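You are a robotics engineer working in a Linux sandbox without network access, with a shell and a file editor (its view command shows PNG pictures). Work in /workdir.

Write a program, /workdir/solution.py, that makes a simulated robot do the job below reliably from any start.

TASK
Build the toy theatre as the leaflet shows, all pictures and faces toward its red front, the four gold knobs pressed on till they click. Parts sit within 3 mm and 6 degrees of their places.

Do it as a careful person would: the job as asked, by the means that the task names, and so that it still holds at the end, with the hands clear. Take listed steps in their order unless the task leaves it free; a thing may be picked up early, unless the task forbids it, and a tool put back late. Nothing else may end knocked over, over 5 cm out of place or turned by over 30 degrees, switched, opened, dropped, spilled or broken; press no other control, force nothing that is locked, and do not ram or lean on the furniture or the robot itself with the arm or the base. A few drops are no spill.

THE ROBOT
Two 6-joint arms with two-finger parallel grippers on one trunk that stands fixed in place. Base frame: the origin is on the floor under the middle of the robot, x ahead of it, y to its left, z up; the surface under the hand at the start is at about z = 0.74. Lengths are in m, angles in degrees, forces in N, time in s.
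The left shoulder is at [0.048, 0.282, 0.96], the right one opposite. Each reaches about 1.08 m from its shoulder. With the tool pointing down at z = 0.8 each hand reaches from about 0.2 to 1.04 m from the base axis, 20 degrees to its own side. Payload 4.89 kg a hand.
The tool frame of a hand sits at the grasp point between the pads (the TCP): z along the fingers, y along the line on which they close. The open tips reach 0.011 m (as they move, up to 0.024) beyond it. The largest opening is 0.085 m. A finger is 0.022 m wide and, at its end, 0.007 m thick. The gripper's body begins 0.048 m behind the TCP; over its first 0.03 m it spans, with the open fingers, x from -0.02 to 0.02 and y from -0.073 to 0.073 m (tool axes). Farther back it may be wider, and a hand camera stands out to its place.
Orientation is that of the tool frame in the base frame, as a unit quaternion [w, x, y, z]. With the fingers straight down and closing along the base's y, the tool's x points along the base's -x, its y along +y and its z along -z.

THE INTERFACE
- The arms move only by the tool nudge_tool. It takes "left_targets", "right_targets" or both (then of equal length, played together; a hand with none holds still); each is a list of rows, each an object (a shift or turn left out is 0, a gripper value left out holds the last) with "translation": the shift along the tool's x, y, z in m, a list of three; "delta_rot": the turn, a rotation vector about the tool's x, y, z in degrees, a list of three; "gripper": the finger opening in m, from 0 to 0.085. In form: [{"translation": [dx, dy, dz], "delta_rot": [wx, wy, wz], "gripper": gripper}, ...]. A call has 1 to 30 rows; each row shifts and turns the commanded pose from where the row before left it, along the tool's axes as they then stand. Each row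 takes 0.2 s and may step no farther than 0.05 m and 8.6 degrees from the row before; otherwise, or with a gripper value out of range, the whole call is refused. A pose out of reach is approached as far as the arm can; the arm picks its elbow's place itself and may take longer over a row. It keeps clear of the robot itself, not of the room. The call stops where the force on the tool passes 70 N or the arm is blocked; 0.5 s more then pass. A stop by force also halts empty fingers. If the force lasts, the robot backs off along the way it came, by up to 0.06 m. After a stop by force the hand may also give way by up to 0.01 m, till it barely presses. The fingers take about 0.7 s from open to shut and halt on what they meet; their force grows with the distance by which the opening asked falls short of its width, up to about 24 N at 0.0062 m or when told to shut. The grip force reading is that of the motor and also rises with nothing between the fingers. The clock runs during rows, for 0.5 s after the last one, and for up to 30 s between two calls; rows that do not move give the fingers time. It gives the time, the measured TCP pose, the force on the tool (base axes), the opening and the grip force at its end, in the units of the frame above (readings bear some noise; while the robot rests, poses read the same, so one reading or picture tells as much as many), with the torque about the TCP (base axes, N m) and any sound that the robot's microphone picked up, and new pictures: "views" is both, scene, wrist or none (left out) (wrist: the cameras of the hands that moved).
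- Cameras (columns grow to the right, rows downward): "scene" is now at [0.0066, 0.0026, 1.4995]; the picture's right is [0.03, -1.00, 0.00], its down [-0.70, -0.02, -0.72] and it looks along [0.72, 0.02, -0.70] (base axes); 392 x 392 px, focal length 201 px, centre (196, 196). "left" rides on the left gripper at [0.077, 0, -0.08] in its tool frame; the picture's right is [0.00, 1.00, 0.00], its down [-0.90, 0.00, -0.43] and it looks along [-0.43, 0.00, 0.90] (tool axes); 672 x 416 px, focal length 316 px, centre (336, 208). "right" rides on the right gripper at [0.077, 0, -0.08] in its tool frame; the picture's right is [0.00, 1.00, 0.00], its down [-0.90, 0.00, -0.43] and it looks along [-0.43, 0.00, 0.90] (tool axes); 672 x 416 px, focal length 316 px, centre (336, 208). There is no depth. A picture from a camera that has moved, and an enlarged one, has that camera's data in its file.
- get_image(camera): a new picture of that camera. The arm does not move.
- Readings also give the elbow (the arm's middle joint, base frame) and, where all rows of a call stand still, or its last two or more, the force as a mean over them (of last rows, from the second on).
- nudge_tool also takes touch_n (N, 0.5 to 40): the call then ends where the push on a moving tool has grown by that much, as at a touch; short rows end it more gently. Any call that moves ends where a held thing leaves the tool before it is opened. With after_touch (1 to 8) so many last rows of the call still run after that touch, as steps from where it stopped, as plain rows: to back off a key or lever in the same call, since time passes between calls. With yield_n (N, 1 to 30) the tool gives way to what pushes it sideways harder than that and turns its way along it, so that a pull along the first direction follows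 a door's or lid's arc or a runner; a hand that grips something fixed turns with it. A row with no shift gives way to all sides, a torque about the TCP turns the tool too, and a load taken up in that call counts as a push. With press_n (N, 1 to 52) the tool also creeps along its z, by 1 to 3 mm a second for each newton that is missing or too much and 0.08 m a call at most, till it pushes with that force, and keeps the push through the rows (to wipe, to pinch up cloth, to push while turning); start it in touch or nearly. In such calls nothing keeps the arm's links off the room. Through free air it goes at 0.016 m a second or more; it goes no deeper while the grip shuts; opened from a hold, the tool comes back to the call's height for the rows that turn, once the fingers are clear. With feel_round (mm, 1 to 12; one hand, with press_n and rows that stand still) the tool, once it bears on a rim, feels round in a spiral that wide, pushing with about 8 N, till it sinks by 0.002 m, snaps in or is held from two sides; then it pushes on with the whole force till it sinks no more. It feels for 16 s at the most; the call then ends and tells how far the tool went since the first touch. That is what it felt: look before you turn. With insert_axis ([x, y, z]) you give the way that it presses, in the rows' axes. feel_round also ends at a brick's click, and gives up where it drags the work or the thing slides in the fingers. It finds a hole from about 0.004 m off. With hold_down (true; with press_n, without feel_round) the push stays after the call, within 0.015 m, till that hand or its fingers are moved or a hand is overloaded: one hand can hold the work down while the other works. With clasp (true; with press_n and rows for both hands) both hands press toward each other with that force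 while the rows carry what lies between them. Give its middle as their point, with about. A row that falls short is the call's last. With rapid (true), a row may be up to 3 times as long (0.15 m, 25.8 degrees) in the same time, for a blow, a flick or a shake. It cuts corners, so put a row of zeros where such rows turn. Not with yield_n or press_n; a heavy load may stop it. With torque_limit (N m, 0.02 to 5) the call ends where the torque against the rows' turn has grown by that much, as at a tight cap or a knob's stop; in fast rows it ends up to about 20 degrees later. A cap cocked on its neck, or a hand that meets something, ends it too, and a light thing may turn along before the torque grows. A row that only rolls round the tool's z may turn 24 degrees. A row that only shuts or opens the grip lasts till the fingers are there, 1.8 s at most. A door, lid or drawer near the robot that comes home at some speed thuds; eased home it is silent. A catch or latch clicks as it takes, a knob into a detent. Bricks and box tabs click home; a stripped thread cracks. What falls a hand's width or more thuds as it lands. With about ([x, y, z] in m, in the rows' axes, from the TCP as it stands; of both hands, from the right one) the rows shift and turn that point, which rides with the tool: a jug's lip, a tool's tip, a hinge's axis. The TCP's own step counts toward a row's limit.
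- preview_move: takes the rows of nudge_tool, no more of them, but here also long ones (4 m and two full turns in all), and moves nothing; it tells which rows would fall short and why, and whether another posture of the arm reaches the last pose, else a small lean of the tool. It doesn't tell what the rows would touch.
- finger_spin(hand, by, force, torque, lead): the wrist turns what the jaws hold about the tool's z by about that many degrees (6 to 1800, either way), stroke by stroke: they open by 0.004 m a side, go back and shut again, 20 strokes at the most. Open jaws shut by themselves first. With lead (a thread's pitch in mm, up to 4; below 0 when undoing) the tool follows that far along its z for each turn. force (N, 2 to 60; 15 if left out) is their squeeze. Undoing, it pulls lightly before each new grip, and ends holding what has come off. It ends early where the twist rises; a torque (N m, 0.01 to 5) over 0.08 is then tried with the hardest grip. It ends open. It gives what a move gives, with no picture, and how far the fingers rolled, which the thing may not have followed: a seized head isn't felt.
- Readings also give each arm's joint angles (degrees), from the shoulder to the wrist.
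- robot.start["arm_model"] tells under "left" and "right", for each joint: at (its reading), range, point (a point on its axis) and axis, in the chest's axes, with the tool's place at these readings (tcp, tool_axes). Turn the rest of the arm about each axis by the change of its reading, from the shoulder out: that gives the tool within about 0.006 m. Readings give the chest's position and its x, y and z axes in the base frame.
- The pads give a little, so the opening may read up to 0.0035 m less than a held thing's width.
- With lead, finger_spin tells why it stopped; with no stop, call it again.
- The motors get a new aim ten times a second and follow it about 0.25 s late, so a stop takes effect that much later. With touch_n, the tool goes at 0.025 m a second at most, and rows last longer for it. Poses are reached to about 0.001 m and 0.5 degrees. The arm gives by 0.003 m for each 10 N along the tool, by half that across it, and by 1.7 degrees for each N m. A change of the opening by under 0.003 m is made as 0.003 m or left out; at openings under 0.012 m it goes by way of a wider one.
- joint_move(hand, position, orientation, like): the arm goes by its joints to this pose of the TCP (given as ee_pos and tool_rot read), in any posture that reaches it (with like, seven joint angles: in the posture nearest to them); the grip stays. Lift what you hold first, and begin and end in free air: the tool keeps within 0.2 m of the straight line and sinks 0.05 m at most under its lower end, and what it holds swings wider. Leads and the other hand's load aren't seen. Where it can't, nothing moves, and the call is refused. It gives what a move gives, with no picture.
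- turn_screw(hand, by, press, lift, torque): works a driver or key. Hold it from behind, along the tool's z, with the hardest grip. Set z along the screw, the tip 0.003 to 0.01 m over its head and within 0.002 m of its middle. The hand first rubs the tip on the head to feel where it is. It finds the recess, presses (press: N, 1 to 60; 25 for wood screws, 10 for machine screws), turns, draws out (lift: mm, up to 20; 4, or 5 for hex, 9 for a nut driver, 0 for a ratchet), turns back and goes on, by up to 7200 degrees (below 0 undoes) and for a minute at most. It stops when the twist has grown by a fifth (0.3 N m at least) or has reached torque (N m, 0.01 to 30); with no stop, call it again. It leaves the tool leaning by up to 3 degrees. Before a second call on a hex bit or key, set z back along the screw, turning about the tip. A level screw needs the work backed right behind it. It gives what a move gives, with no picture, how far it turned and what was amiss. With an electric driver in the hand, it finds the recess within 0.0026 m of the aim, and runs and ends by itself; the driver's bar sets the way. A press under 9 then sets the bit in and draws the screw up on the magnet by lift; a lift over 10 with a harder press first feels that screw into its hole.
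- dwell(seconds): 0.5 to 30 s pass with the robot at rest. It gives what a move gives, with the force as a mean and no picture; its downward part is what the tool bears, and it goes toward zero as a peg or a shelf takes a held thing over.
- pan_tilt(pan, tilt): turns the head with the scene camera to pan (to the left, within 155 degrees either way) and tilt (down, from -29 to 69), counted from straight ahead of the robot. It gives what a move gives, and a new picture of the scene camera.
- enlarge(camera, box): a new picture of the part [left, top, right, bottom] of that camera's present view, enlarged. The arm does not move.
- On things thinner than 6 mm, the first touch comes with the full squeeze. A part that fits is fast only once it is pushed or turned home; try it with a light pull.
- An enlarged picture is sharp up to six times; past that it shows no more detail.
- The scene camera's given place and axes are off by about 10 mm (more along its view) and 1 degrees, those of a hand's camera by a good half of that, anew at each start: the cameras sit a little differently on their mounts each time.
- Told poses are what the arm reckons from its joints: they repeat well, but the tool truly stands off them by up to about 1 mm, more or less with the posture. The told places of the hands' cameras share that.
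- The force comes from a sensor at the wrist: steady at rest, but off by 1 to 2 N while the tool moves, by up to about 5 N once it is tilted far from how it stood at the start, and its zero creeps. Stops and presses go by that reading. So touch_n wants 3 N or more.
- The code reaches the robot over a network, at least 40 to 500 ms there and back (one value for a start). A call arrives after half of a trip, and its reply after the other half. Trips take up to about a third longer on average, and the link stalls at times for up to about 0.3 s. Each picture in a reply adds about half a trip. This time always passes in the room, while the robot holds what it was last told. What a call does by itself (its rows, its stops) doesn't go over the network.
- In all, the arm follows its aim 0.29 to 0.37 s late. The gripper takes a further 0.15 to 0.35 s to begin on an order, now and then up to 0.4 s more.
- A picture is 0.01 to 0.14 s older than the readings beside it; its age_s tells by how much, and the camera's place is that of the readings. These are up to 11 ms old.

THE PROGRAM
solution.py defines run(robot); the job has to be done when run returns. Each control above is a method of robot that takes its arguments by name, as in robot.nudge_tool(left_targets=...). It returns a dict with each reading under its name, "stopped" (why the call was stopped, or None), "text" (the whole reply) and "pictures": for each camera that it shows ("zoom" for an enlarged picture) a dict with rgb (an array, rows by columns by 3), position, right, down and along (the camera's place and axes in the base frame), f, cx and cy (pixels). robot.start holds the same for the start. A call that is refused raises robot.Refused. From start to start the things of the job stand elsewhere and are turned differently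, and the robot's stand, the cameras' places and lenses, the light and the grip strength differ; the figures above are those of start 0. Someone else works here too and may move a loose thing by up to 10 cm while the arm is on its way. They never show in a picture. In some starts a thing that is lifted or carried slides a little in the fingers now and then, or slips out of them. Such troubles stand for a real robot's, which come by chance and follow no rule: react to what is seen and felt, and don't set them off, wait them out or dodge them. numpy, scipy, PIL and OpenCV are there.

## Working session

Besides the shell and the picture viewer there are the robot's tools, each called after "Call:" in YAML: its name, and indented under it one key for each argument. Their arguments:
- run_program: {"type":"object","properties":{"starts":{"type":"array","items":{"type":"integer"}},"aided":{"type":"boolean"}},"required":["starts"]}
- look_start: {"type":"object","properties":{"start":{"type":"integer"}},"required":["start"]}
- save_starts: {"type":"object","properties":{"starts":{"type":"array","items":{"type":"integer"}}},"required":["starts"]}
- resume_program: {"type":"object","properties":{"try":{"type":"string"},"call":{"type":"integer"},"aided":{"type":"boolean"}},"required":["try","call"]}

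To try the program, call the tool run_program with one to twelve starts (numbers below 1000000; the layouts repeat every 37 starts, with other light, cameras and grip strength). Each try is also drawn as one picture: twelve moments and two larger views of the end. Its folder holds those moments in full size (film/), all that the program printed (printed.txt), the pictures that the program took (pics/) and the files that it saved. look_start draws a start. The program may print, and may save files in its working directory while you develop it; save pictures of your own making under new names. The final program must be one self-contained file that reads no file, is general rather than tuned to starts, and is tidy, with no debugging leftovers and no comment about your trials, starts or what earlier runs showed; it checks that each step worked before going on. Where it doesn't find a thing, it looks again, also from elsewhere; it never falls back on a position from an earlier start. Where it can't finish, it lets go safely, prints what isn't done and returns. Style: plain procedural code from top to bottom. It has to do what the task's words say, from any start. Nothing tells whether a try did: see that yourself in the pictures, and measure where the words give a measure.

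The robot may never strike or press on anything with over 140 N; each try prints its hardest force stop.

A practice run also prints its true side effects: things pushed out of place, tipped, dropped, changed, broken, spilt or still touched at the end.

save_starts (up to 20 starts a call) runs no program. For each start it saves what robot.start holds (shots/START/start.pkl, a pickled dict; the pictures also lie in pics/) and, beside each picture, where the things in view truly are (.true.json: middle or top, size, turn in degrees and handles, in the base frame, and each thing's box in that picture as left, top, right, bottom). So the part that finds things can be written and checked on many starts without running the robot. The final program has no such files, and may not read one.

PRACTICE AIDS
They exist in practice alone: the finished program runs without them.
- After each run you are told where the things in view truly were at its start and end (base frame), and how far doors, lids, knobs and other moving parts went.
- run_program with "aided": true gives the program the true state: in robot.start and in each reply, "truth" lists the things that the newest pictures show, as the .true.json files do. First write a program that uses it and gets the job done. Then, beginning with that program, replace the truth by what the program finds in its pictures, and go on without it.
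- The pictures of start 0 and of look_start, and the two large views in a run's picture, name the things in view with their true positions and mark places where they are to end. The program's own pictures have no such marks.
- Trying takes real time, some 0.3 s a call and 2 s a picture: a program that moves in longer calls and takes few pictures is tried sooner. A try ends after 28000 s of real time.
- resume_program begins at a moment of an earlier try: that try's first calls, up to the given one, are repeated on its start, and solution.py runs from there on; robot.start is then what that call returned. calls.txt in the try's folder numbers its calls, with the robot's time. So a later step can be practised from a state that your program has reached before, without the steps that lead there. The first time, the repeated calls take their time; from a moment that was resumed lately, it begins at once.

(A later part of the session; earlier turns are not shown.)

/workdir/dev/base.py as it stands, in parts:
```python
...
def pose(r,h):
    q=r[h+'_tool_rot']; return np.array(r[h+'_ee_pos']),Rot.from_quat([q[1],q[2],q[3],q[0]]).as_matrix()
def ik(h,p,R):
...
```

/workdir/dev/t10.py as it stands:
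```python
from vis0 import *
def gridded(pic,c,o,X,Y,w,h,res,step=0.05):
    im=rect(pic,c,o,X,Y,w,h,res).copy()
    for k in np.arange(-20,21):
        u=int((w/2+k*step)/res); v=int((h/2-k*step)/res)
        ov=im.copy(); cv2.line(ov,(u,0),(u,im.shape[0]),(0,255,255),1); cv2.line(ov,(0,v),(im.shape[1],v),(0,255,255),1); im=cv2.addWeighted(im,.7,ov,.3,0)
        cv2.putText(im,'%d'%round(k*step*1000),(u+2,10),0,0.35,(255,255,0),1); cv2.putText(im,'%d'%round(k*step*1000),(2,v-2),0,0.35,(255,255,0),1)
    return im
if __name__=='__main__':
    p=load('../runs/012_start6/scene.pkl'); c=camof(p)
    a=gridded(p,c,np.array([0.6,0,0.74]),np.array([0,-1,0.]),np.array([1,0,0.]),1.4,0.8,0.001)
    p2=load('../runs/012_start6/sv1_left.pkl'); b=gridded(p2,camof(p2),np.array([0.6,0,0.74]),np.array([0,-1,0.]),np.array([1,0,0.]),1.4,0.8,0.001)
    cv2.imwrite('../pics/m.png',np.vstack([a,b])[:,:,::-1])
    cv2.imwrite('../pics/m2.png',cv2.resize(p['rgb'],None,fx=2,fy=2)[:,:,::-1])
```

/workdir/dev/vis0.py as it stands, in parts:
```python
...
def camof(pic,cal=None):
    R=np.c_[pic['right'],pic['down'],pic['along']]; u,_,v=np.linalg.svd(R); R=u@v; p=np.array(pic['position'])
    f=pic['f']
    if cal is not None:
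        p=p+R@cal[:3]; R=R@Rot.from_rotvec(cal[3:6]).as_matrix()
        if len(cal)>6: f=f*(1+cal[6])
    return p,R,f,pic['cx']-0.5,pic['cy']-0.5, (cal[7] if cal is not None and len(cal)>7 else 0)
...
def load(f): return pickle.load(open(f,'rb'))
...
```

View /workdir/pics/m.png

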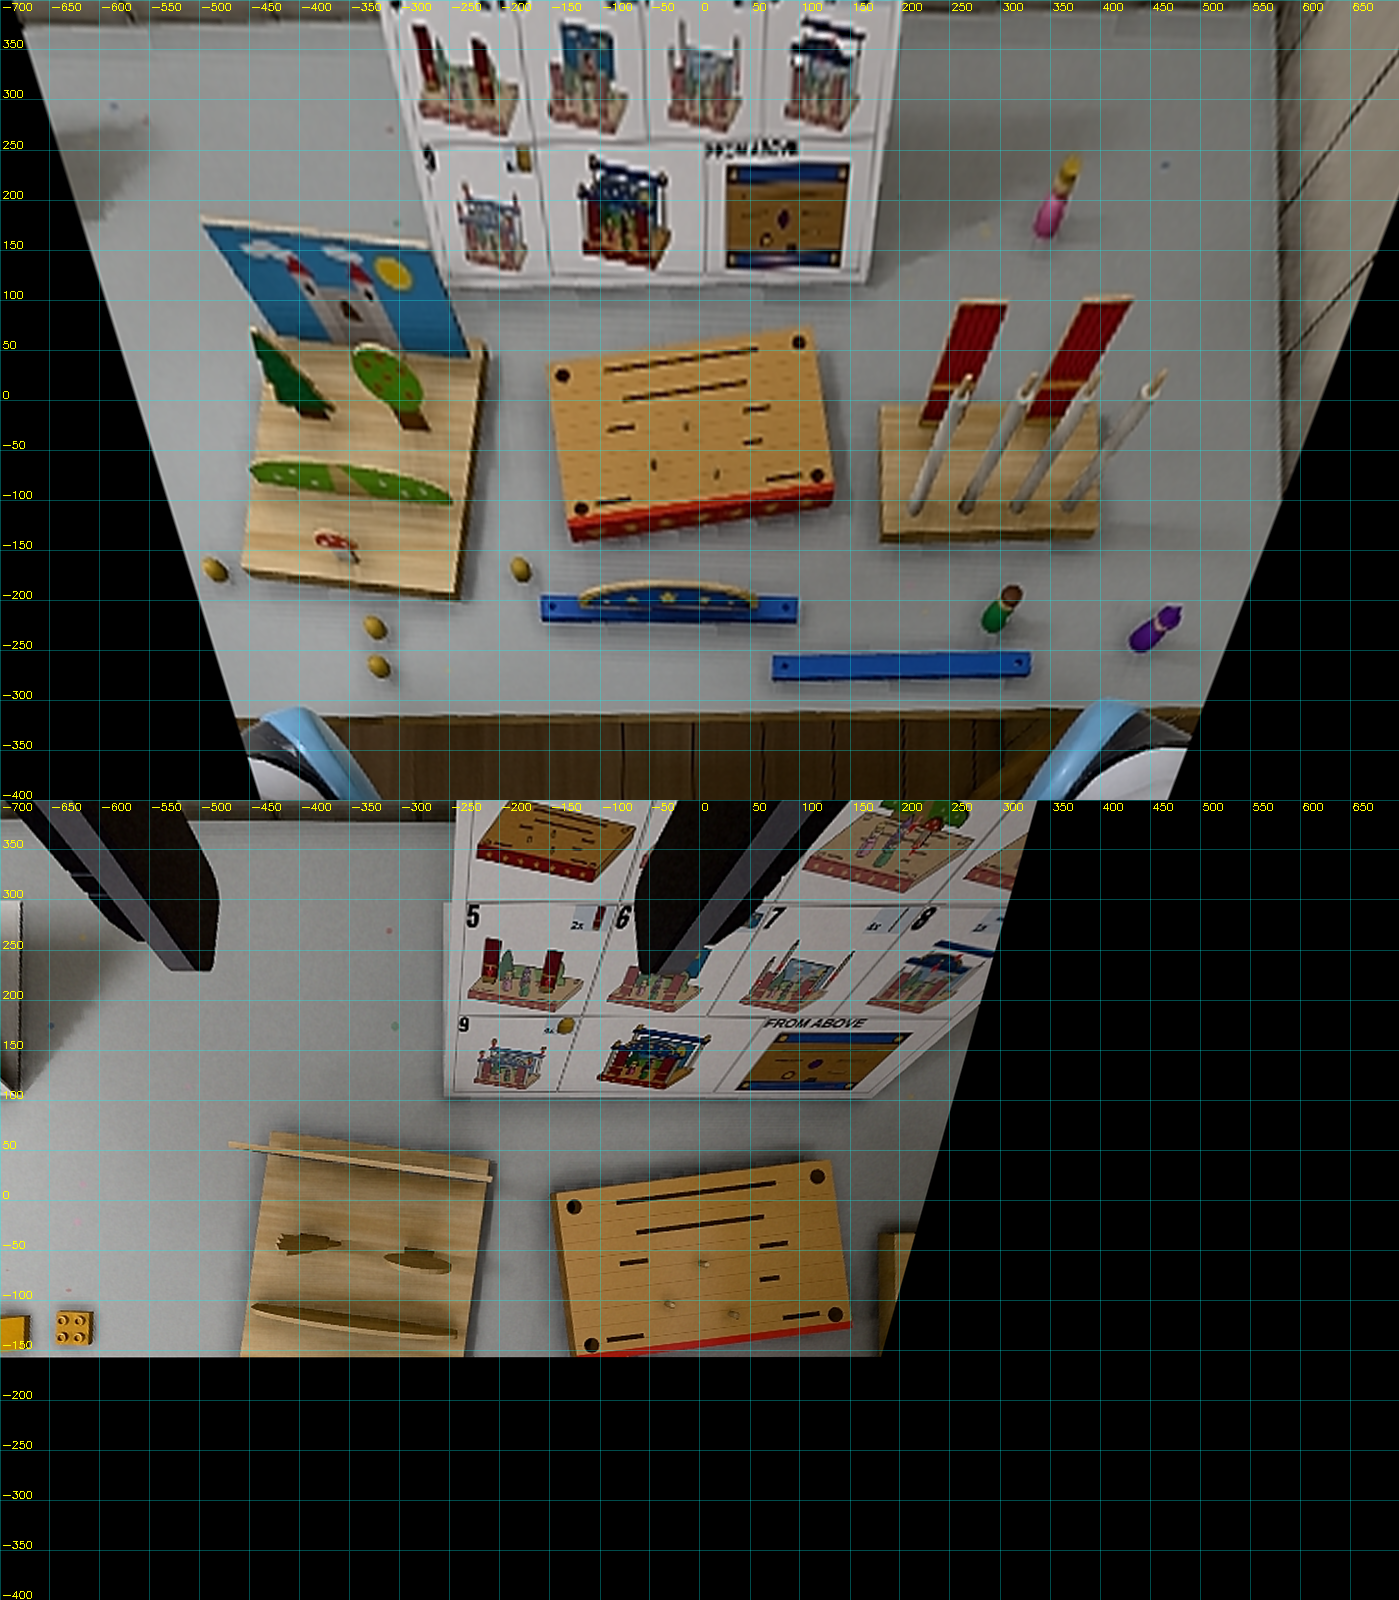

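View /workdir/pics/m2.png

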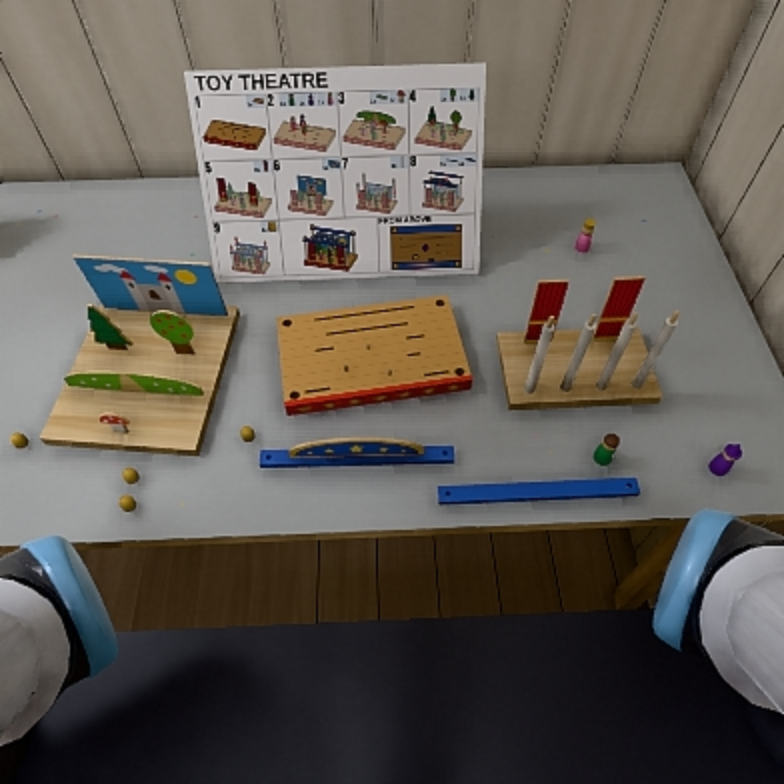

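```bash
cd /workdir/dev; cat > t11.py <<'E'
from t10 import *
cal=pickle.load(open('cal0.pkl','rb'))['right'][:6]
ims=[]
for n in ('hand_front85','hand_front30','hand_front4','hand_side'):
    p=load(f'../runs/006_start0/{n}.pkl'); P,R=pose(p['read'],'left'); c=camof(p,cal)
    X=R[:,1] if n!='hand_side' else R[:,0]
    p['rgb']=(255*(p['rgb']/255.)**0.55).astype(np.uint8)
    im=gridded(p,c,P-R[:,2]*0.06,X,-R[:,2],0.22,0.22,0.0004,0.02); ims.append(im)
cv2.imwrite('../pics/m.png',np.vstack([np.hstack(ims[:2]),np.hstack(ims[2:])])[:,:,::-1])
p=load('../runs/012_start6/scene.pkl'); c=camof(p)
def ray(u,v): return c[1]@np.array([(u/2-p['cx'])/p['f'],(v/2-p['cy'])/p['f'],1])
def onz(u,v,z): d=ray(u,v); return c[0]+d*(z-c[0][2])/d[2]
a,b=onz(219,284,.74),onz(480,274,.74); print(a,b,np.linalg.norm(a-b))
for z in(1.0,1.02,1.04,1.06): A,B=onz(184,70,z),onz(486,62,z); print(z,A,B,np.linalg.norm(A-B))
E
python t11.py
```

```text
[0.7091 0.251  0.74  ] [ 0.7177 -0.1683  0.74  ] 0.4193759282969007
1.0 [0.869  0.2602 1.    ] [ 0.8761 -0.1641  1.    ] 0.42432606070861184
1.02 [0.8326 0.2493 1.02  ] [ 0.8395 -0.1574  1.02  ] 0.40671186142639465
1.04 [0.7963 0.2383 1.04  ] [ 0.8029 -0.1507  1.04  ] 0.3890976621441774
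1.06 [0.7599 0.2274 1.06  ] [ 0.7662 -0.144   1.06  ] 0.37148346286196027
```

View /workdir/pics/m.png

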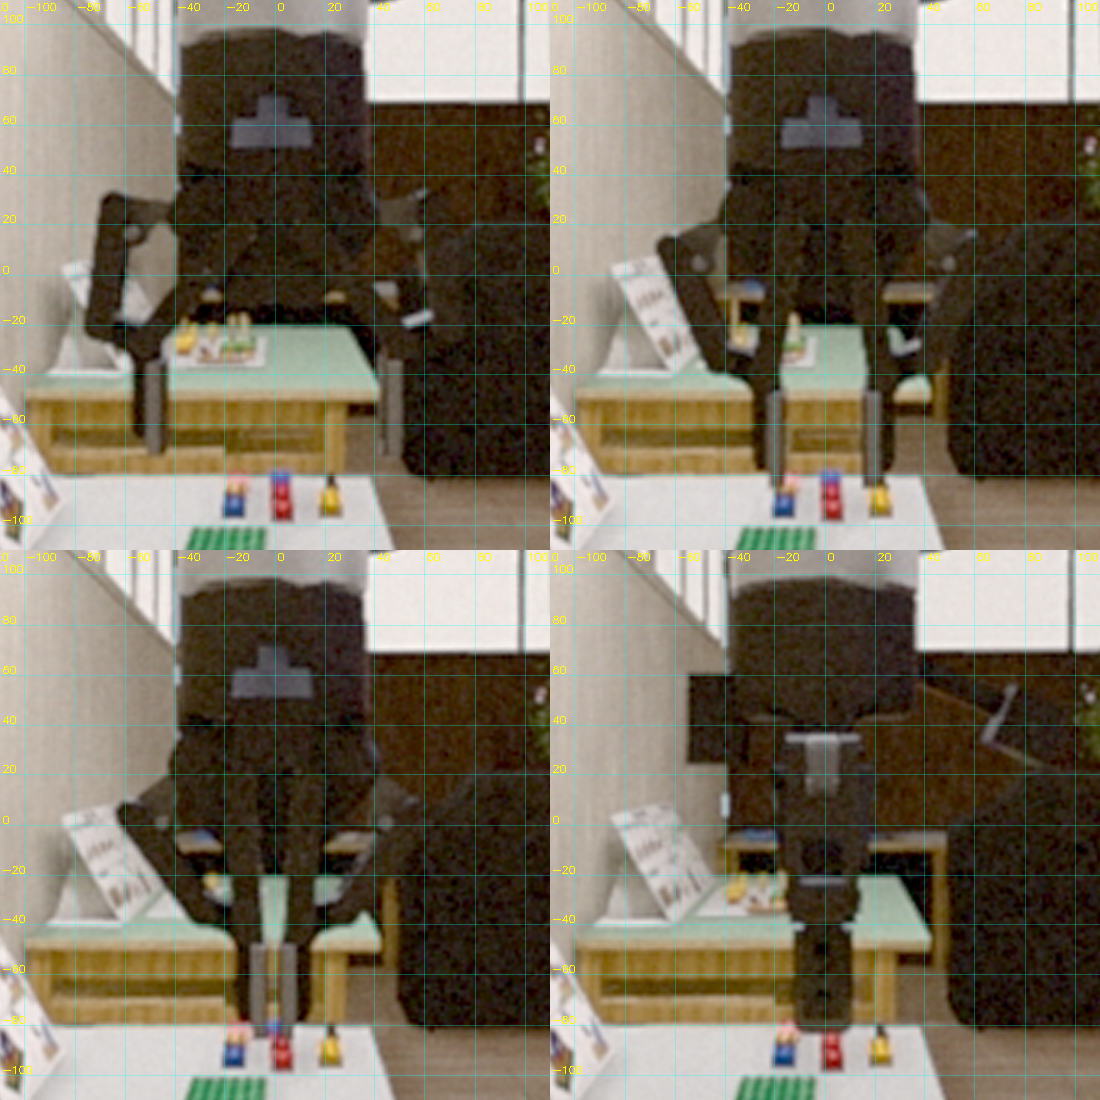

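```bash
mkdir -p /workdir/src; cd /workdir/src; python - <<'E'
import pickle
r=pickle.load(open('/workdir/shots/0/start.pkl','rb'))
for h in('left','right'):
    m=r['arm_model'][h]; print(h,[ (j['range']) for j in m['joints']] if 'joints' in m else m)
E
cat > a_shapes.py <<'E'
"""Builds the toy theatre of the leaflet with two arms and their hand cameras.

Every thing on the table is a set of convex solids with a pose. The same solids are used to find
the thing in pictures, to keep the hands clear of it and to check where it came to sit.
Shapes are given in mm, everything else is in m and degrees. A thing's x runs to the right as seen
from its front, its y to the back, its z up from its foot.
"""
import itertools
import math

import cv2
import numpy as np
from scipy.optimize import least_squares
from scipy.spatial import ConvexHull
from scipy.spatial.transform import Rotation

TABLE = 0.740
GREY, WOOD, RED, PINK, PURPLE, BLUE, GREEN, DARK = range(8)

things = {}
hands = {"left": {"side": 1}, "right": {"side": -1}}
link = {}
chance = np.random.default_rng(1)


# ---------------------------------------------------------------- poses

def shift(x=0.0, y=0.0, z=0.0):
    pose = np.eye(4)
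    pose[:3, 3] = x, y, z
    return pose


def turn(x=0.0, y=0.0, z=0.0):
    pose = np.eye(4)
    pose[:3, :3] = cv2.Rodrigues(np.radians([x, y, z], dtype=float))[0]
    return pose


def mm(x=0.0, y=0.0, z=0.0):
    return shift(x / 1000, y / 1000, z / 1000)


def inverse(pose):
    return np.linalg.inv(pose)


def carry(pose, points):
    return points @ pose[:3, :3].T + pose[:3, 3]


def rotation_of(pose):
    return Rotation.from_matrix(pose[:3, :3]).as_rotvec(degrees=True)


def heading(pose):
    return math.degrees(math.atan2(pose[1, 0], pose[0, 0]))


def tilt(pose):
    return math.degrees(math.acos(min(1.0, max(-1.0, pose[2, 2]))))


def wrap(degrees):
    return (degrees + 180) % 360 - 180


def length(vectors):
    return np.linalg.norm(vectors, axis=-1)


DOWN = turn(y=180)


# ---------------------------------------------------------------- shapes

def solid(corners, colour, front=None):
    """A convex solid: corners, face planes, face colours, and edges with their two faces."""
    corners = np.array(corners, float) / 1000
    hull = ConvexHull(corners)
    planes, face = np.unique(hull.equations.round(6) + 0.0, axis=0, return_inverse=True)
    face = face.ravel()
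    edges = [(*np.delete(hull.simplices[i], k), face[i], face[j])
             for i, around in enumerate(hull.neighbors) for k, j in enumerate(around) if face[i] < face[j]]
    colours = np.where(planes[:, 1] < -0.99, colour if front is None else front, colour)
    middle = (corners.min(0) + corners.max(0)) / 2
    return {"corners": corners, "planes": planes, "colours": colours, "edges": np.array(edges),
            "triangles": corners[hull.simplices], "middle": middle, "radius": length(corners - middle).max()}


def box(x, y, z, colour, front=None):
    return solid(list(itertools.product(x, y, z)), colour, front)


def lathe(profile, colour, x=0, y=0, sides=24):
    angles = np.arange(sides) * 2 * np.pi / sides
    return solid([(x + r * np.cos(a), y + r * np.sin(a), z) for r, z in profile for a in angles], colour)


def flat(outline, front):
    return solid([(side * x, y, z) for x, z in outline for side in (-1, 1) for y in (-2, 2)], WOOD, front)


def arc(wide, high, z, first=0, last=90, steps=7):
    angles = np.radians(np.linspace(first, last, steps))
    return list(zip(wide * np.cos(angles), z + high * np.sin(angles)))


def tab(half, top, front=WOOD):
    return flat([(half - 1.5, 0), (half, 1.5), (half, top)], front)


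def doll(colour, *headwear):
    return [lathe([(11, 0), (12, 1), (12, 14), (9.3, 29), (6, 33)], colour),
            lathe(arc(9.3, 9.3, 41, -65, 75, 6), WOOD, sides=16), *headwear]


def bar():
    return [box((-127, 127), (-11, 11), (0, 10), BLUE),
            *[lathe([(3.5, -0.05), (3.5, 10.05)], DARK, x, sides=12) for x in (-115, 115)]]


def shape(solids, spacing=0.004):
    """A thing's solids with a cloud of points over their surface."""
    cloud = []
    for a, b, c in np.concatenate([s["triangles"] for s in solids]):
        steps = int(max(length(b - a), length(c - a), length(c - b)) / spacing * 1.5) + 1
        u, v = np.array([(i, j) for i in range(steps + 1) for j in range(steps + 1 - i)]).T / steps
        cloud.append(a + u[:, None] * (b - a) + v[:, None] * (c - a))
    corners = np.concatenate([s["corners"] for s in solids])
    cloud = np.concatenate([corners, *cloud])
    cloud = cloud[np.unique((cloud / spacing).round(), axis=0, return_index=True)[1]]
    middle = (corners.min(0) + corners.max(0)) / 2
    return {"solids": solids, "cloud": cloud, "corners": corners, "middle": middle,
            "radius": length(corners - middle).max()}


STAGE_TOP, RACK_TOP, SOCKET, PEG = 26, 20, 14, 10
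SLOTS = {"backdrop": (0, 66, 75), "hill": (0, 36, 60), "fir": (-66, 9, 13), "apple tree": (66, 9, 13),
         "toadstool": (58, -22, 9), "left curtain": (-83, -60, 17), "right curtain": (83, -60, 17)}
PEGS = {"green doll": (18, -50), "wizard": (-4, 0), "queen": (-40, -33)}
HOLES = {"back left": (-115, 67), "back right": (115, 67), "front left": (-115, -63), "front right": (115, -63)}
IN_RACK = {"left rack": {"toadstool": (0, -105), "hill": (0, -40), "fir": (-50, 30), "apple tree": (50, 30),
                         "backdrop": (0, 105)},
           "right rack": {"curtain 1": (-50, 40), "curtain 2": (50, 40), "post 1": (-75, -40),
                          "post 2": (-25, -40), "post 3": (25, -40), "post 4": (75, -40)}}
INLAY = (STAGE_TOP - 1, STAGE_TOP + 0.05)

SHAPES = {
    "stage": shape([box((-130, 130), (-74, 80), (0, STAGE_TOP), WOOD),
                    box((-130, 130), (-80, -74), (0, STAGE_TOP), RED),
                    *[box((x - half - 0.3, x + half + 0.3), (y - 2.2, y + 2.2), INLAY, DARK)
                      for x, y, half in SLOTS.values()],
                    *[lathe([(7, z) for z in INLAY], DARK, x, y, 20) for x, y in HOLES.values()],
                    *[lathe([(3, STAGE_TOP), (3, STAGE_TOP + PEG - 1), (2, STAGE_TOP + PEG)], WOOD, x, y, 12)
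                      for x, y in PEGS.values()]]),
    "left rack": shape([box((-105, 105), (-125, 125), (0, RACK_TOP), WOOD)]),
    "right rack": shape([box((-105, 105), (-62, 62), (0, RACK_TOP), WOOD)]),
    "leaflet": shape([solid([(x, y, z) for x in (-210, 210) for y, z in ((0, 0), (150, 265), (195, 0))], GREY)], 0.01),
    "green doll": shape(doll(GREEN, lathe(arc(9.8, 9.8, 42.5, 10, 80, 4), WOOD, sides=16))),
    "wizard": shape(doll(PURPLE, lathe([(10.5, 45.5), (10.5, 47)], PURPLE),
                         lathe([(7.5, 47), (0.5, 64)], PURPLE, sides=16))),
    "queen": shape(doll(PINK, lathe([(7.5, 47), (8.5, 55)], WOOD, sides=16))),
    "toadstool": shape([tab(9, 35), flat(arc(19, 20, 35), RED)]),
    "hill": shape([tab(60, 14), flat([(95, 14), *arc(95, 28, 26, steps=9)], GREEN)]),
    "fir": shape([tab(13, 26), flat([(28, 26), (18, 54)], GREEN), flat([(22, 54), (12, 81)], GREEN),
                  flat([(16, 81), (0, 110)], GREEN)]),
    "apple tree": shape([tab(13, 45), flat(arc(28, 34, 74, -90, 90, 13), GREEN)]),
    "curtain": shape([tab(17, 14), flat([(20, 14), (20, 132)], RED)]),
    "backdrop": shape([tab(75, 14), flat([(95, 14), (95, 124)], BLUE)]),
    "post": shape([lathe([(6, 0), (7, 1), (7, 145)], GREY), lathe([(3, 145), (3, 161.5), (2, 163)], WOOD, sides=16)]),
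    "back bar": shape(bar()),
    "gable": shape([*bar(), flat(arc(88, 42, 10, steps=9), BLUE)]),
    "knob": shape([lathe([(9, 0), *arc(9, 7, 13, 0, 80, 5)], WOOD)]),
}


def kind_of(name):
    return name.rstrip("1234 ")


def shape_of(name):
    return SHAPES[kind_of(name)]


def pose_of(name):
    return things[name]["pose"]


def middle_of(name):
    return carry(pose_of(name), shape_of(name)["middle"])


def riders(name):
    """The thing and all that sits in or on it."""
    return [name, *[rider for other in things if things[other].get("on") == name for rider in riders(other)]]


def relocate(name, pose):
    change = pose @ inverse(pose_of(name))
    for rider in riders(name):
        things[rider]["pose"] = change @ pose_of(rider)


E
cat > b_arm.py <<'E'
# ---------------------------------------------------------------- the arms and what they may touch

TRAVEL_GAP = 0.012
TRAVEL_FLOOR = TABLE + 0.08
gripper_shapes = {}


def fingertip(opening):
    """How far the tips reach beyond the TCP, from the finger's linkage."""
    return (math.sqrt(57.5 ** 2 - (opening * 500 - 5.5) ** 2) - 33) / 1000


def gripper(opening):
    width = round(opening * 1000)
    if width not in gripper_shapes:
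        y, tip, shut = width / 2, fingertip(width / 1000) * 1000, 1 - width / 85
        solids = [box((-20, 20), (-42, 42), (-104, -48), DARK), lathe([(39, -242), (39, -100)], DARK, sides=12),
                  box((-56, -36), (-18, 18), (-122, -83), DARK), box((36, 108), (-25, 25), (-128, -72), DARK)]
        knuckle = [(y + 1, tip - 39), (y + 13, tip - 41), (y + 31, tip - 47), (68 - 6 * shut, 24 * shut - 88),
                   (40, -100), (8, -78)]
        for side, x in itertools.product((-1, 1), [(-1, 1)]):
            solids += [solid([(i * a, side * b, tip - c) for i in x for a, c in ((8, 0), (11, 3), (11, 38))
                              for b in (y, y + 7.5)], DARK),
                       box((-8, 8), (side * (y + 7), side * (y + 13)), (tip - 42, tip - 6), DARK),
                       solid([(i * 14, side * b, c) for i in x for b, c in knuckle], DARK),
                       solid([(i * 19.5, side * (b + j), c) for i in x for j in (-6, 6)
                              for b, c in ((y + 7.7, tip - 39), (13, -80))], DARK)]
        corners = np.concatenate([s["corners"] for s in solids])
        gripper_shapes[width] = {"solids": solids, "corners": corners, "middle": np.array([0, 0, -0.1]), "radius": 0.17}
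    return gripper_shapes[width]


def shoulder(hand):
    return np.array([0.06, 0.42 * hands[hand]["side"], 0.96])


def posture(hand, tool):
    """Reach to spare (below 0: not reached), the tool's roll counted through, and balls round the links."""
    side, axis = hands[hand]["side"], tool[:3, 2]
    wrist = tool[:3, 3] - 0.242 * axis - shoulder(hand)
    out = math.hypot(wrist[0], wrist[1])
    if out < 0.2:
        return out - 0.21, 0.0, None
    swing = math.atan2(wrist[1], wrist[0]) + side * math.asin(0.134 / out)
    ahead, left = np.array([math.cos(swing), math.sin(swing), 0]), np.array([-math.sin(swing), math.cos(swing), 0])
    pitch = math.atan2(-axis @ ahead, -axis[2])
    last = ahead * math.cos(pitch) - np.array([0, 0, math.sin(pitch)])
    bend = wrist - 0.1 * last
    u, v = bend @ ahead, bend[2]
    span = math.hypot(u, v)
    roll = math.degrees(math.atan2(tool[:3, 1] @ -last, tool[:3, 0] @ -last))
    if not 0.25 < span < 0.817 or abs(axis @ left) > 0.94 or abs(roll) > 170 or math.degrees(pitch) > 60:
        return min(0.817 - span, -0.001), 0.0, None
    raised = math.atan2(v, u) + math.acos((span ** 2 + 0.425 ** 2 - 0.392 ** 2) / (2 * span * 0.425))
    elbow = 0.425 * (ahead * math.cos(raised) + np.array([0, 0, math.sin(raised)]))
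    forearm = u * ahead + np.array([0, 0, v])
    balls = [(wrist, 0.06), (bend, 0.06), (forearm, 0.06), ((bend + forearm) / 2, 0.05), (elbow, 0.06)]
    balls += [(elbow + k * (forearm - elbow), 0.045) for k in (0.2, 0.4, 0.6, 0.8)]
    balls += [(wrist + k * axis, 0.045) for k in (0.06, 0.12)]
    return 0.817 - span, math.degrees(swing) + roll, np.array([(*(c + shoulder(hand)), r) for c, r in balls])


def reaches(hand, tool, spare=0.006):
    return posture(hand, tool)[0] >= spare


def drawn_in(hand, tool, most=0.2):
    """The same pose, drawn toward the shoulder as far as it takes to reach it."""
    way = shoulder(hand) - tool[:3, 3]
    for distance in np.arange(0, most, 0.01):
        nearer = shift(*way[:2] / length(way[:2]) * distance) @ tool
        if reaches(hand, nearer, 0.012):
            return nearer
    return tool


def other(hand):
    return "left" if hand == "right" else "right"


def obstacles(hand, without=()):
    """Points on all things, and balls round the other arm."""
    idle = hands[other(hand)]
    points = [carry(pose_of(name), shape_of(name)["cloud"]) for name in things
              if name not in without and name != hands[hand].get("load")]
    balls = posture(other(hand), idle["tool"])[2]
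    grip = [(*carry(idle["tool"], np.array(c) / 1000), r) for c, r in
            (((0, 0, -10), 0.05), ((0, 0, -70), 0.075), ((75, 0, -100), 0.045))]
    return {"points": np.concatenate([np.zeros((0, 3)), *points]),
            "arm": np.array(grip) if balls is None else np.concatenate([balls, grip])}


def gap(form, pose, points):
    """How far the nearest of the points is from a shape, counted up to 0.03 m."""
    points = points[length(points - carry(pose, form["middle"])) < form["radius"] + 0.03]
    points = carry(inverse(pose), points)
    least = 0.03
    for piece in form["solids"]:
        near = points[(np.abs(points - piece["middle"]) < np.ptp(piece["corners"], axis=0) / 2 + least).all(1)]
        if len(near):
            least = min(least, (near @ piece["planes"][:, :3].T + piece["planes"][:, 3]).max(1).min())
    return least


def clearance(hand, tool, opening, around, load=None):
    """The least gap of arm, gripper and load (its shape and pose in the tool) to anything."""
    balls = posture(hand, tool)[2]
    if balls is None:
        return -1.0
    bodies = [(gripper(opening), tool)] + ([(load[0], tool @ load[1])] if load else [])
    corners = np.concatenate([carry(pose, form["corners"]) for form, pose in bodies])
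    gaps = [corners[:, 2].min() - TABLE, (balls[:, 2] - balls[:, 3]).min() - TABLE - 0.01]
    for wall in link["walls"]:
        gaps += [(corners @ wall[:3]).min() + wall[3], (balls[:, :3] @ wall[:3] - balls[:, 3]).min() + wall[3]]
    own = np.concatenate([balls, [(*carry(tool, np.array([0.02, 0, -0.06])), 0.1)]])
    gaps.append((length(own[:, None, :3] - around["arm"][:, :3]) - own[:, 3:] - around["arm"][:, 3]).min() - 0.02)
    high = around["points"][around["points"][:, 2] > (balls[:, 2] - balls[:, 3]).min() - 0.04]
    if len(high):
        gaps.append((length(high[:, None] - balls[:, :3]) - balls[:, 3]).min() - 0.01)
    if load:
        gaps.append(gap(*bodies[1], around["arm"][:, :3]) if min(gaps) > 0 else -1.0)
    if min(gaps) > 0:
        gaps += [gap(form, pose, around["points"]) for form, pose in bodies]
    return min(gaps)


def load_of(hand):
    name = hands[hand].get("load")
    return (shape_of(name), hands[hand]["hold"]) if name else None


def lowest(tool, opening, load=None):
    low = carry(tool, gripper(opening)["corners"])[:, 2].min()
    return min(low, carry(tool @ load[1], load[0]["corners"])[:, 2].min()) if load else low


# ---------------------------------------------------------------- moving

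def note(reply):
    """Takes over the readings of a reply; what a hand holds goes with it."""
    for hand, state in hands.items():
        w, x, y, z = reply[hand + "_tool_rot"]
        state["tool"] = shift(*reply[hand + "_ee_pos"])
        state["tool"][:3, :3] = Rotation.from_quat([x, y, z, w]).as_matrix()
        state["opening"] = min(max(reply[hand + "_gripper_width"], 0.0), 0.085)
        state["force"] = np.array(reply[hand + "_contact_force"])
        if state.get("load"):
            relocate(state["load"], state["tool"] @ state["hold"])
    return reply


def send(hand, rows, **options):
    """Runs rows on one hand and tells why they were stopped, if they were."""
    for first in range(0, len(rows), 30):
        reply = note(link["robot"].nudge_tool(**{hand + "_targets": rows[first:first + 30]}, **options))
        link["heard"] = link.get("heard", "") + "".join(line for line in reply["text"].splitlines() if "heard" in line)
        if reply["stopped"]:
            return reply["stopped"]
    return None


def rows_along(poses):
    steps = [inverse(a) @ b for a, b in zip(poses, poses[1:])]
    return [{"translation": step[:3, 3].tolist(), "delta_rot": rotation_of(step).tolist()} for step in steps]


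def coordinates(hand, tool):
    """Place, lean and roll: moving straight in these never turns the wrist through its stop."""
    axis = tool[:3, 2]
    lean = np.array([axis[1], -axis[0]])
    lean *= math.degrees(math.acos(min(1.0, -axis[2]))) / max(length(lean), 1e-9)
    roll, counted = heading(inverse(turn(*lean)) @ tool @ DOWN), posture(hand, tool)[1]
    return np.array([*tool[:3, 3], *lean, counted + wrap(roll - counted)])


def tool_at(c):
    return shift(*c[:3]) @ turn(*c[3:5]) @ turn(z=c[5]) @ DOWN


def between(a, b, step, degrees):
    count = int(max(length(b[:3] - a[:3]) / step, (length(b[3:5] - a[3:5]) + abs(b[5] - a[5])) / degrees)) + 1
    return [tool_at(a + (b - a) * k / count) for k in range(1, count + 1)]


def glide(hand, *stops, step=0.04, **options):
    """Moves straight from stop to stop, resting briefly at each corner."""
    here, rows = hands[hand]["tool"], []
    for stop in stops:
        rows += [{}] * (2 if rows else 0)
        rows += rows_along([here, *between(coordinates(hand, here), coordinates(hand, stop), step, 8)])
        here = stop
    return send(hand, rows, **options)


def route(hand, goal):
    """Stops that lead to the goal clear of everything, or None."""
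    start, opening, load, around = hands[hand]["tool"], hands[hand]["opening"], load_of(hand), obstacles(hand)
    if not reaches(hand, goal, 0.003):
        return None
    room = min(TRAVEL_GAP, *[clearance(hand, pose, opening, around, load) for pose in (start, goal)]) - 0.002
    floor = min(TRAVEL_FLOOR, *[lowest(pose, opening, load) for pose in (start, goal)]) - 0.002

    def free(pose):
        afar = min(length(pose[:2, 3] - end[:2, 3]) for end in (start, goal)) > 0.05
        return (lowest(pose, opening, load) > (TRAVEL_FLOOR - 0.002 if afar else floor)
                and clearance(hand, pose, opening, around, load) > (TRAVEL_GAP - 0.002 if afar else room))

    for attempt in range(120):
        top = max(start[2, 3], goal[2, 3]) + 0.025 * ((attempt - 1) % 8)
        stops = [shift(*chance.normal(0, 0.06 * (attempt > 8), 2), top - end[2, 3]) @ end for end in (start, goal)]
        stops = [*([drawn_in(hand, stop) for stop in stops] if attempt else []), goal]
        stops = [b for a, b in zip([start, *stops], stops) if b is goal or np.abs(a - b).max() > 0.002]
        ends = [coordinates(hand, pose) for pose in (start, *stops)]
        if all(reaches(hand, stop, 0.003) for stop in stops) and all(
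                free(pose) for a, b in zip(ends, ends[1:]) for pose in between(a, b, 0.015, 7)):
            return stops
    return None


def travel(hand, goal):
    stops = route(hand, goal)
    if stops is None:
        raise RuntimeError(f"no free way for the {hand} hand")
    stopped = glide(hand, *stops)
    if stopped or length(hands[hand]["tool"][:3, 3] - goal[:3, 3]) > 0.006:
        raise RuntimeError(stopped or f"the {hand} hand fell short")


def fingers(hand, opening):
    if opening == 0 or abs(opening - hands[hand]["opening"]) > 0.002:
        send(hand, [{"gripper": opening}])


def view_from(target, distance, bearing, slant):
    """The tool pose whose camera sees the target, clear of the fingers, along that bearing and slant."""
    tool = turn(z=bearing) @ turn(y=17 - slant) @ DOWN
    sight = tool[:3, :3] @ np.array([-math.sin(math.radians(17)), 0, math.cos(math.radians(17))])
    return shift(*(target - distance * sight - tool[:3, :3] @ np.array([0.077, 0, -0.08]))) @ tool


E
cat > /workdir/dev/t12.py <<'E'
import time; t=time.time()
exec(open('/workdir/src/a_shapes.py').read()+open('/workdir/src/b_arm.py').read())
print('build',time.time()-t,{k:len(s['cloud']) for k,s in SHAPES.items()})
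import base
for h in('left','right'):
    for k in range(4):
        T=shift(*chance.uniform([.5,-.2,.85],[.75,.2,1]))@turn(*chance.normal(0,15,2))@turn(z=chance.uniform(-150,150))@DOWN
        q,m=base.ik(h,T[:3,3],T[:3,:3]); s=hands[h]['side']; P=posture(h,T)
        print(h,q.round(1),round(m,4),'|',round(P[0],4),round(P[1],1),round(-s*q[0]+s*q[6],1),coordinates(h,T).round(2),np.abs(tool_at(coordinates(h,T))-T).max().round(6))
print(posture('left',shift(0.5877,0.2406,1.0656)@DOWN)[2][4],[fingertip(w) for w in(0,.004,.024,.085)])
E
cd /workdir/dev; python t12.py
```

```text
left {'at': [4.85, 7.55, 0.0, 93.31, 100.89, 89.98, 4.89], 'range': [[-170.0, 170.0], [-95.0, 112.0], [0.0, 0.0], [2.0, 164.0], [-66.0, 273.0], [-170.0, 170.0], [-175.0, 175.0]], 'point': [[0.06, 0.42, 0.0], [0.0483, 0.2825, 0.0], [0.0483, 0.2825, 0.0], [0.115, 0.4083, 0.4213], [0.4986, 0.3758, 0.3475], [0.4879, 0.2492, 0.3475], [0.5876, 0.2407, 0.2475]], 'axis': [[0.0, 0.0, -1.0], [0.0845, 0.9964, 0.0], [0.0, 0.0, 0.0], [0.0845, 0.9964, 0.0], [-0.0845, -0.9964, 0.0], [0.9964, -0.0845, 0.0007], [-0.0006, 0.0004, 1.0]], 'slides': [False, False, False, False, False, False, False], 'tcp': [0.5877, 0.2407, 0.1055], 'tool_axes': [[-1.0, -0.0008, -0.0006], [-0.0008, 1.0, -0.0004], [0.0006, -0.0004, -1.0]]}
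right {'at': [-6.98, -6.27, 0.0, 106.57, 100.31, 90.0, -7.01], 'range': [[-170.0, 170.0], [-95.0, 112.0], [0.0, 0.0], [2.0, 164.0], [-66.0, 273.0], [-170.0, 170.0], [-175.0, 175.0]], 'point': [[0.06, -0.42, 0.0], [0.0768, -0.283, 0.0], [0.0768, -0.283, 0.0], [0.0148, -0.4074, 0.4225], [0.3976, -0.4543, 0.3524], [0.413, -0.3282, 0.3524], [0.5123, -0.3404, 0.2524]], 'axis': [[0.0, 0.0, 1.0], [0.1215, 0.9926, 0.0], [0.0, 0.0, 0.0], [0.1215, 0.9926, 0.0], [-0.1215, -0.9926, 0.0], [-0.9926, 0.1215, -0.0002], [0.0002, 0.0, -1.0]], 'slides': [False, False, False, False, False, False, False], 'tcp': [0.5123, -0.3404, 0.1103], 'tool_axes': [[-1.0, -0.0006, -0.0002], [-0.0006, 1.0, 0.0], [0.0002, 0.0, -1.0]]}
build 0.8858461380004883 {'stage': 7106, 'left rack': 7590, 'right rack': 4170, 'leaflet': 4061, 'green doll': 313, 'wizard': 350, 'queen': 336, 'toadstool': 101, 'hill': 589, 'fir': 275, 'apple tree': 291, 'curtain': 371, 'backdrop': 1563, 'post': 635, 'back bar': 1076, 'gable': 1469, 'knob': 102}
left [  2.3  28.9   0.   94.6 110.1  70.1 -23. ] 0.2622 | 0.2622 -25.3 -25.3 [  0.63   0.18   0.87 -19.55  13.58 -23.  ] 0.0
left [26.6 46.5  0.  54.6 98.7 93.8 38.1] 0.0907 | 0.0907 11.5 11.5 [ 0.71 -0.04  0.93  4.41  0.43 11.44] 0.0
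left [ 20.8  24.8   0.   96.7 117.7  98.2  -8. ] 0.2735 | 0.2735 -28.8 -28.8 [  0.58   0.12   0.9    8.98   0.6  -29.07] 0.0
left [ 30.9  38.5   0.   62.8  86.5  76.6 173.4] 0.1193 | -0.001 0.0 142.5 [  0.55  -0.1    0.96  -4.13  19.41 144.22] 0.0
right [  28.9   62.3    0.    24.3   80.7   94.  -111.8] 0.0182 | 0.0182 140.8 140.8 [  0.74   0.09   0.93  -6.33   3.2  140.98] 0.0
right [  12.4   39.4    0.    63.2   71.5   89.  -113.1] 0.121 | 0.121 125.5 125.5 [  0.63  -0.15   0.94  -5.66  30.64 125.19] 0.0
right [ 30.2  22.7   0.   96.5 119.   87.  -75.6] 0.2722 | 0.2722 105.8 105.8 [  0.51   0.01   0.92   2.51   1.64 105.79] 0.0
right [ 17.7  27.    0.   80.5 105.7  91.  -58.2] 0.1932 | 0.1932 75.9 75.9 [ 0.65 -0.1   0.98 -1.47  1.43 75.91] 0.0
[0.1158 0.4153 1.3813 0.06  ] [0.02423635208501674, 0.02439337940912697, 0.024131427428342803, 0.011014202253363628]
```

```bash
cd /workdir/src; df -h /workdir | tail -1; du -sh /workdir/runs; cat > c_vision.py <<'E'
# ---------------------------------------------------------------- pictures

def project(view, points):
    local = (points - view["camera"][:3, 3]) @ view["camera"][:3, :3]
    return local[..., :2] / np.maximum(local[..., 2:], 0.01) * view["f"] + view["centre"]


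def rays_through(view, pixels):
    rays = np.concatenate([(pixels - view["centre"]) / view["f"], np.ones((len(pixels), 1))], 1)
    return rays / length(rays)[:, None] @ view["camera"][:3, :3].T


def in_frame(view, pixels, border=0):
    return ((pixels >= border) & (pixels <= np.array(view["image"].shape[1::-1]) - 1 - border)).all(-1)


def lookup(field, pixels):
    rows, columns = field.shape[:2]
    return field[np.clip(pixels[..., 1] + 0.5, 0, rows - 1).astype(int),
                 np.clip(pixels[..., 0] + 0.5, 0, columns - 1).astype(int)]


def photo(hand, target=None, size=0.0):
    """A picture of a hand's camera; with a target, enlarged to that size (m) round it."""
    state = hands[hand]
    if target is None:
        picture = link["robot"].get_image(camera=hand)["pictures"][hand]
    else:
        whole, lens = np.array(state["frame"]), state["lens"]
        view = {"camera": state["tool"] @ state["mount"] @ state["true"], "f": lens[0], "centre": lens[1:]}
        half = whole / 2 * np.clip(size * lens[0] / length(target - view["camera"][:3, 3]) / whole[1], 1 / 6, 1)
        middle = np.clip(project(view, target), half, whole - half)
        corners = [*np.floor(middle - half).tolist(), *np.floor(middle + half).tolist()]
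        picture = link["robot"].enlarge(camera=hand, box=corners)["pictures"]["zoom"]
    return view_of(hand, picture)


def view_of(hand, picture):
    told = shift(*picture["position"])
    told[:3, :3] = Rotation.from_matrix(np.array([picture[k] for k in ("right", "down", "along")]).T).as_matrix()
    return {"hand": hand, "told": told, "camera": told @ hands[hand]["true"], "f": picture["f"],
            "centre": np.array([picture["cx"], picture["cy"]]) - 0.5, "image": np.array(picture["rgb"]),
            "grippers": [(gripper(state["opening"]), state["tool"]) for state in hands.values()]}


E
cat > /workdir/dev/e10.py <<'E'
import pickle
def run(robot):
    link["robot"]=robot; link["walls"]=[np.array([0,1,0,0.53])]; note(robot.start); out=[]
    for hand,state in hands.items():
        state["true"]=np.eye(4); p=robot.start["pictures"][hand]; v=view_of(hand,p)
        state["mount"]=inverse(state["tool"])@v["told"]; state["frame"]=p["rgb"].shape[1::-1]; state["lens"]=np.array([p["f"],p["cx"],p["cy"]])
    truth={}
    def take(hand,tag):
        r=robot.get_image(camera=hand); v=view_of(hand,r["pictures"][hand]); v["tag"]=tag
        v["grippers"]=[(s["opening"],s["tool"]) for s in hands.values()]; out.append(v)
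        for t in r["truth"]: truth[(t["name"],tuple(t["centre"]))]=t
    for hand,state in hands.items():
        fingers(hand,0); glide(hand,shift(z=1.10-state["tool"][2,3])@state["tool"],shift(0.42,0.22*state["side"],1.10)@turn(y=10)@DOWN)
    for x,lean in ((0.42,10),(0.60,5),(0.78,0)):
        for hand,state in hands.items():
            glide(hand,shift(x,0.22*state["side"],1.10)@turn(y=lean)@DOWN); take(hand,'survey')
    for hand,state in hands.items(): glide(hand,shift(0.45,0.3*state["side"],1.10)@DOWN)
    st=[t for t in truth.values() if t["name"]=="theatre stage"][0]
    things["stage"]={"pose":shift(*st["centre"][:2],TABLE)@turn(z=st["yaw"])}
    things["leaflet"]={"pose":shift(st["centre"][0]+0.13,0.04,TABLE)@turn(z=-90)}
    for hand,state in hands.items():
        s=state["side"]
        for bearing,slant in ((-s*30,35),(s*60,15),(-s*30,5),(-s*120,15)):
            T=drawn_in(hand,view_from(middle_of("stage"),0.31,bearing,slant))
            try: travel(hand,T); take(hand,'cal')
            except RuntimeError as e: print(hand,bearing,e)
        travel(hand,shift(0.45,0.3*s,1.10)@DOWN)
    pickle.dump({"views":out,"truth":list(truth.values())},open("data.pkl","wb"))
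E
cat a_shapes.py b_arm.py c_vision.py ../dev/e10.py > ../solution.py
```

```text
/dev/vda        252G  1.9G   80G   3% /
495M	/workdir/runs
```

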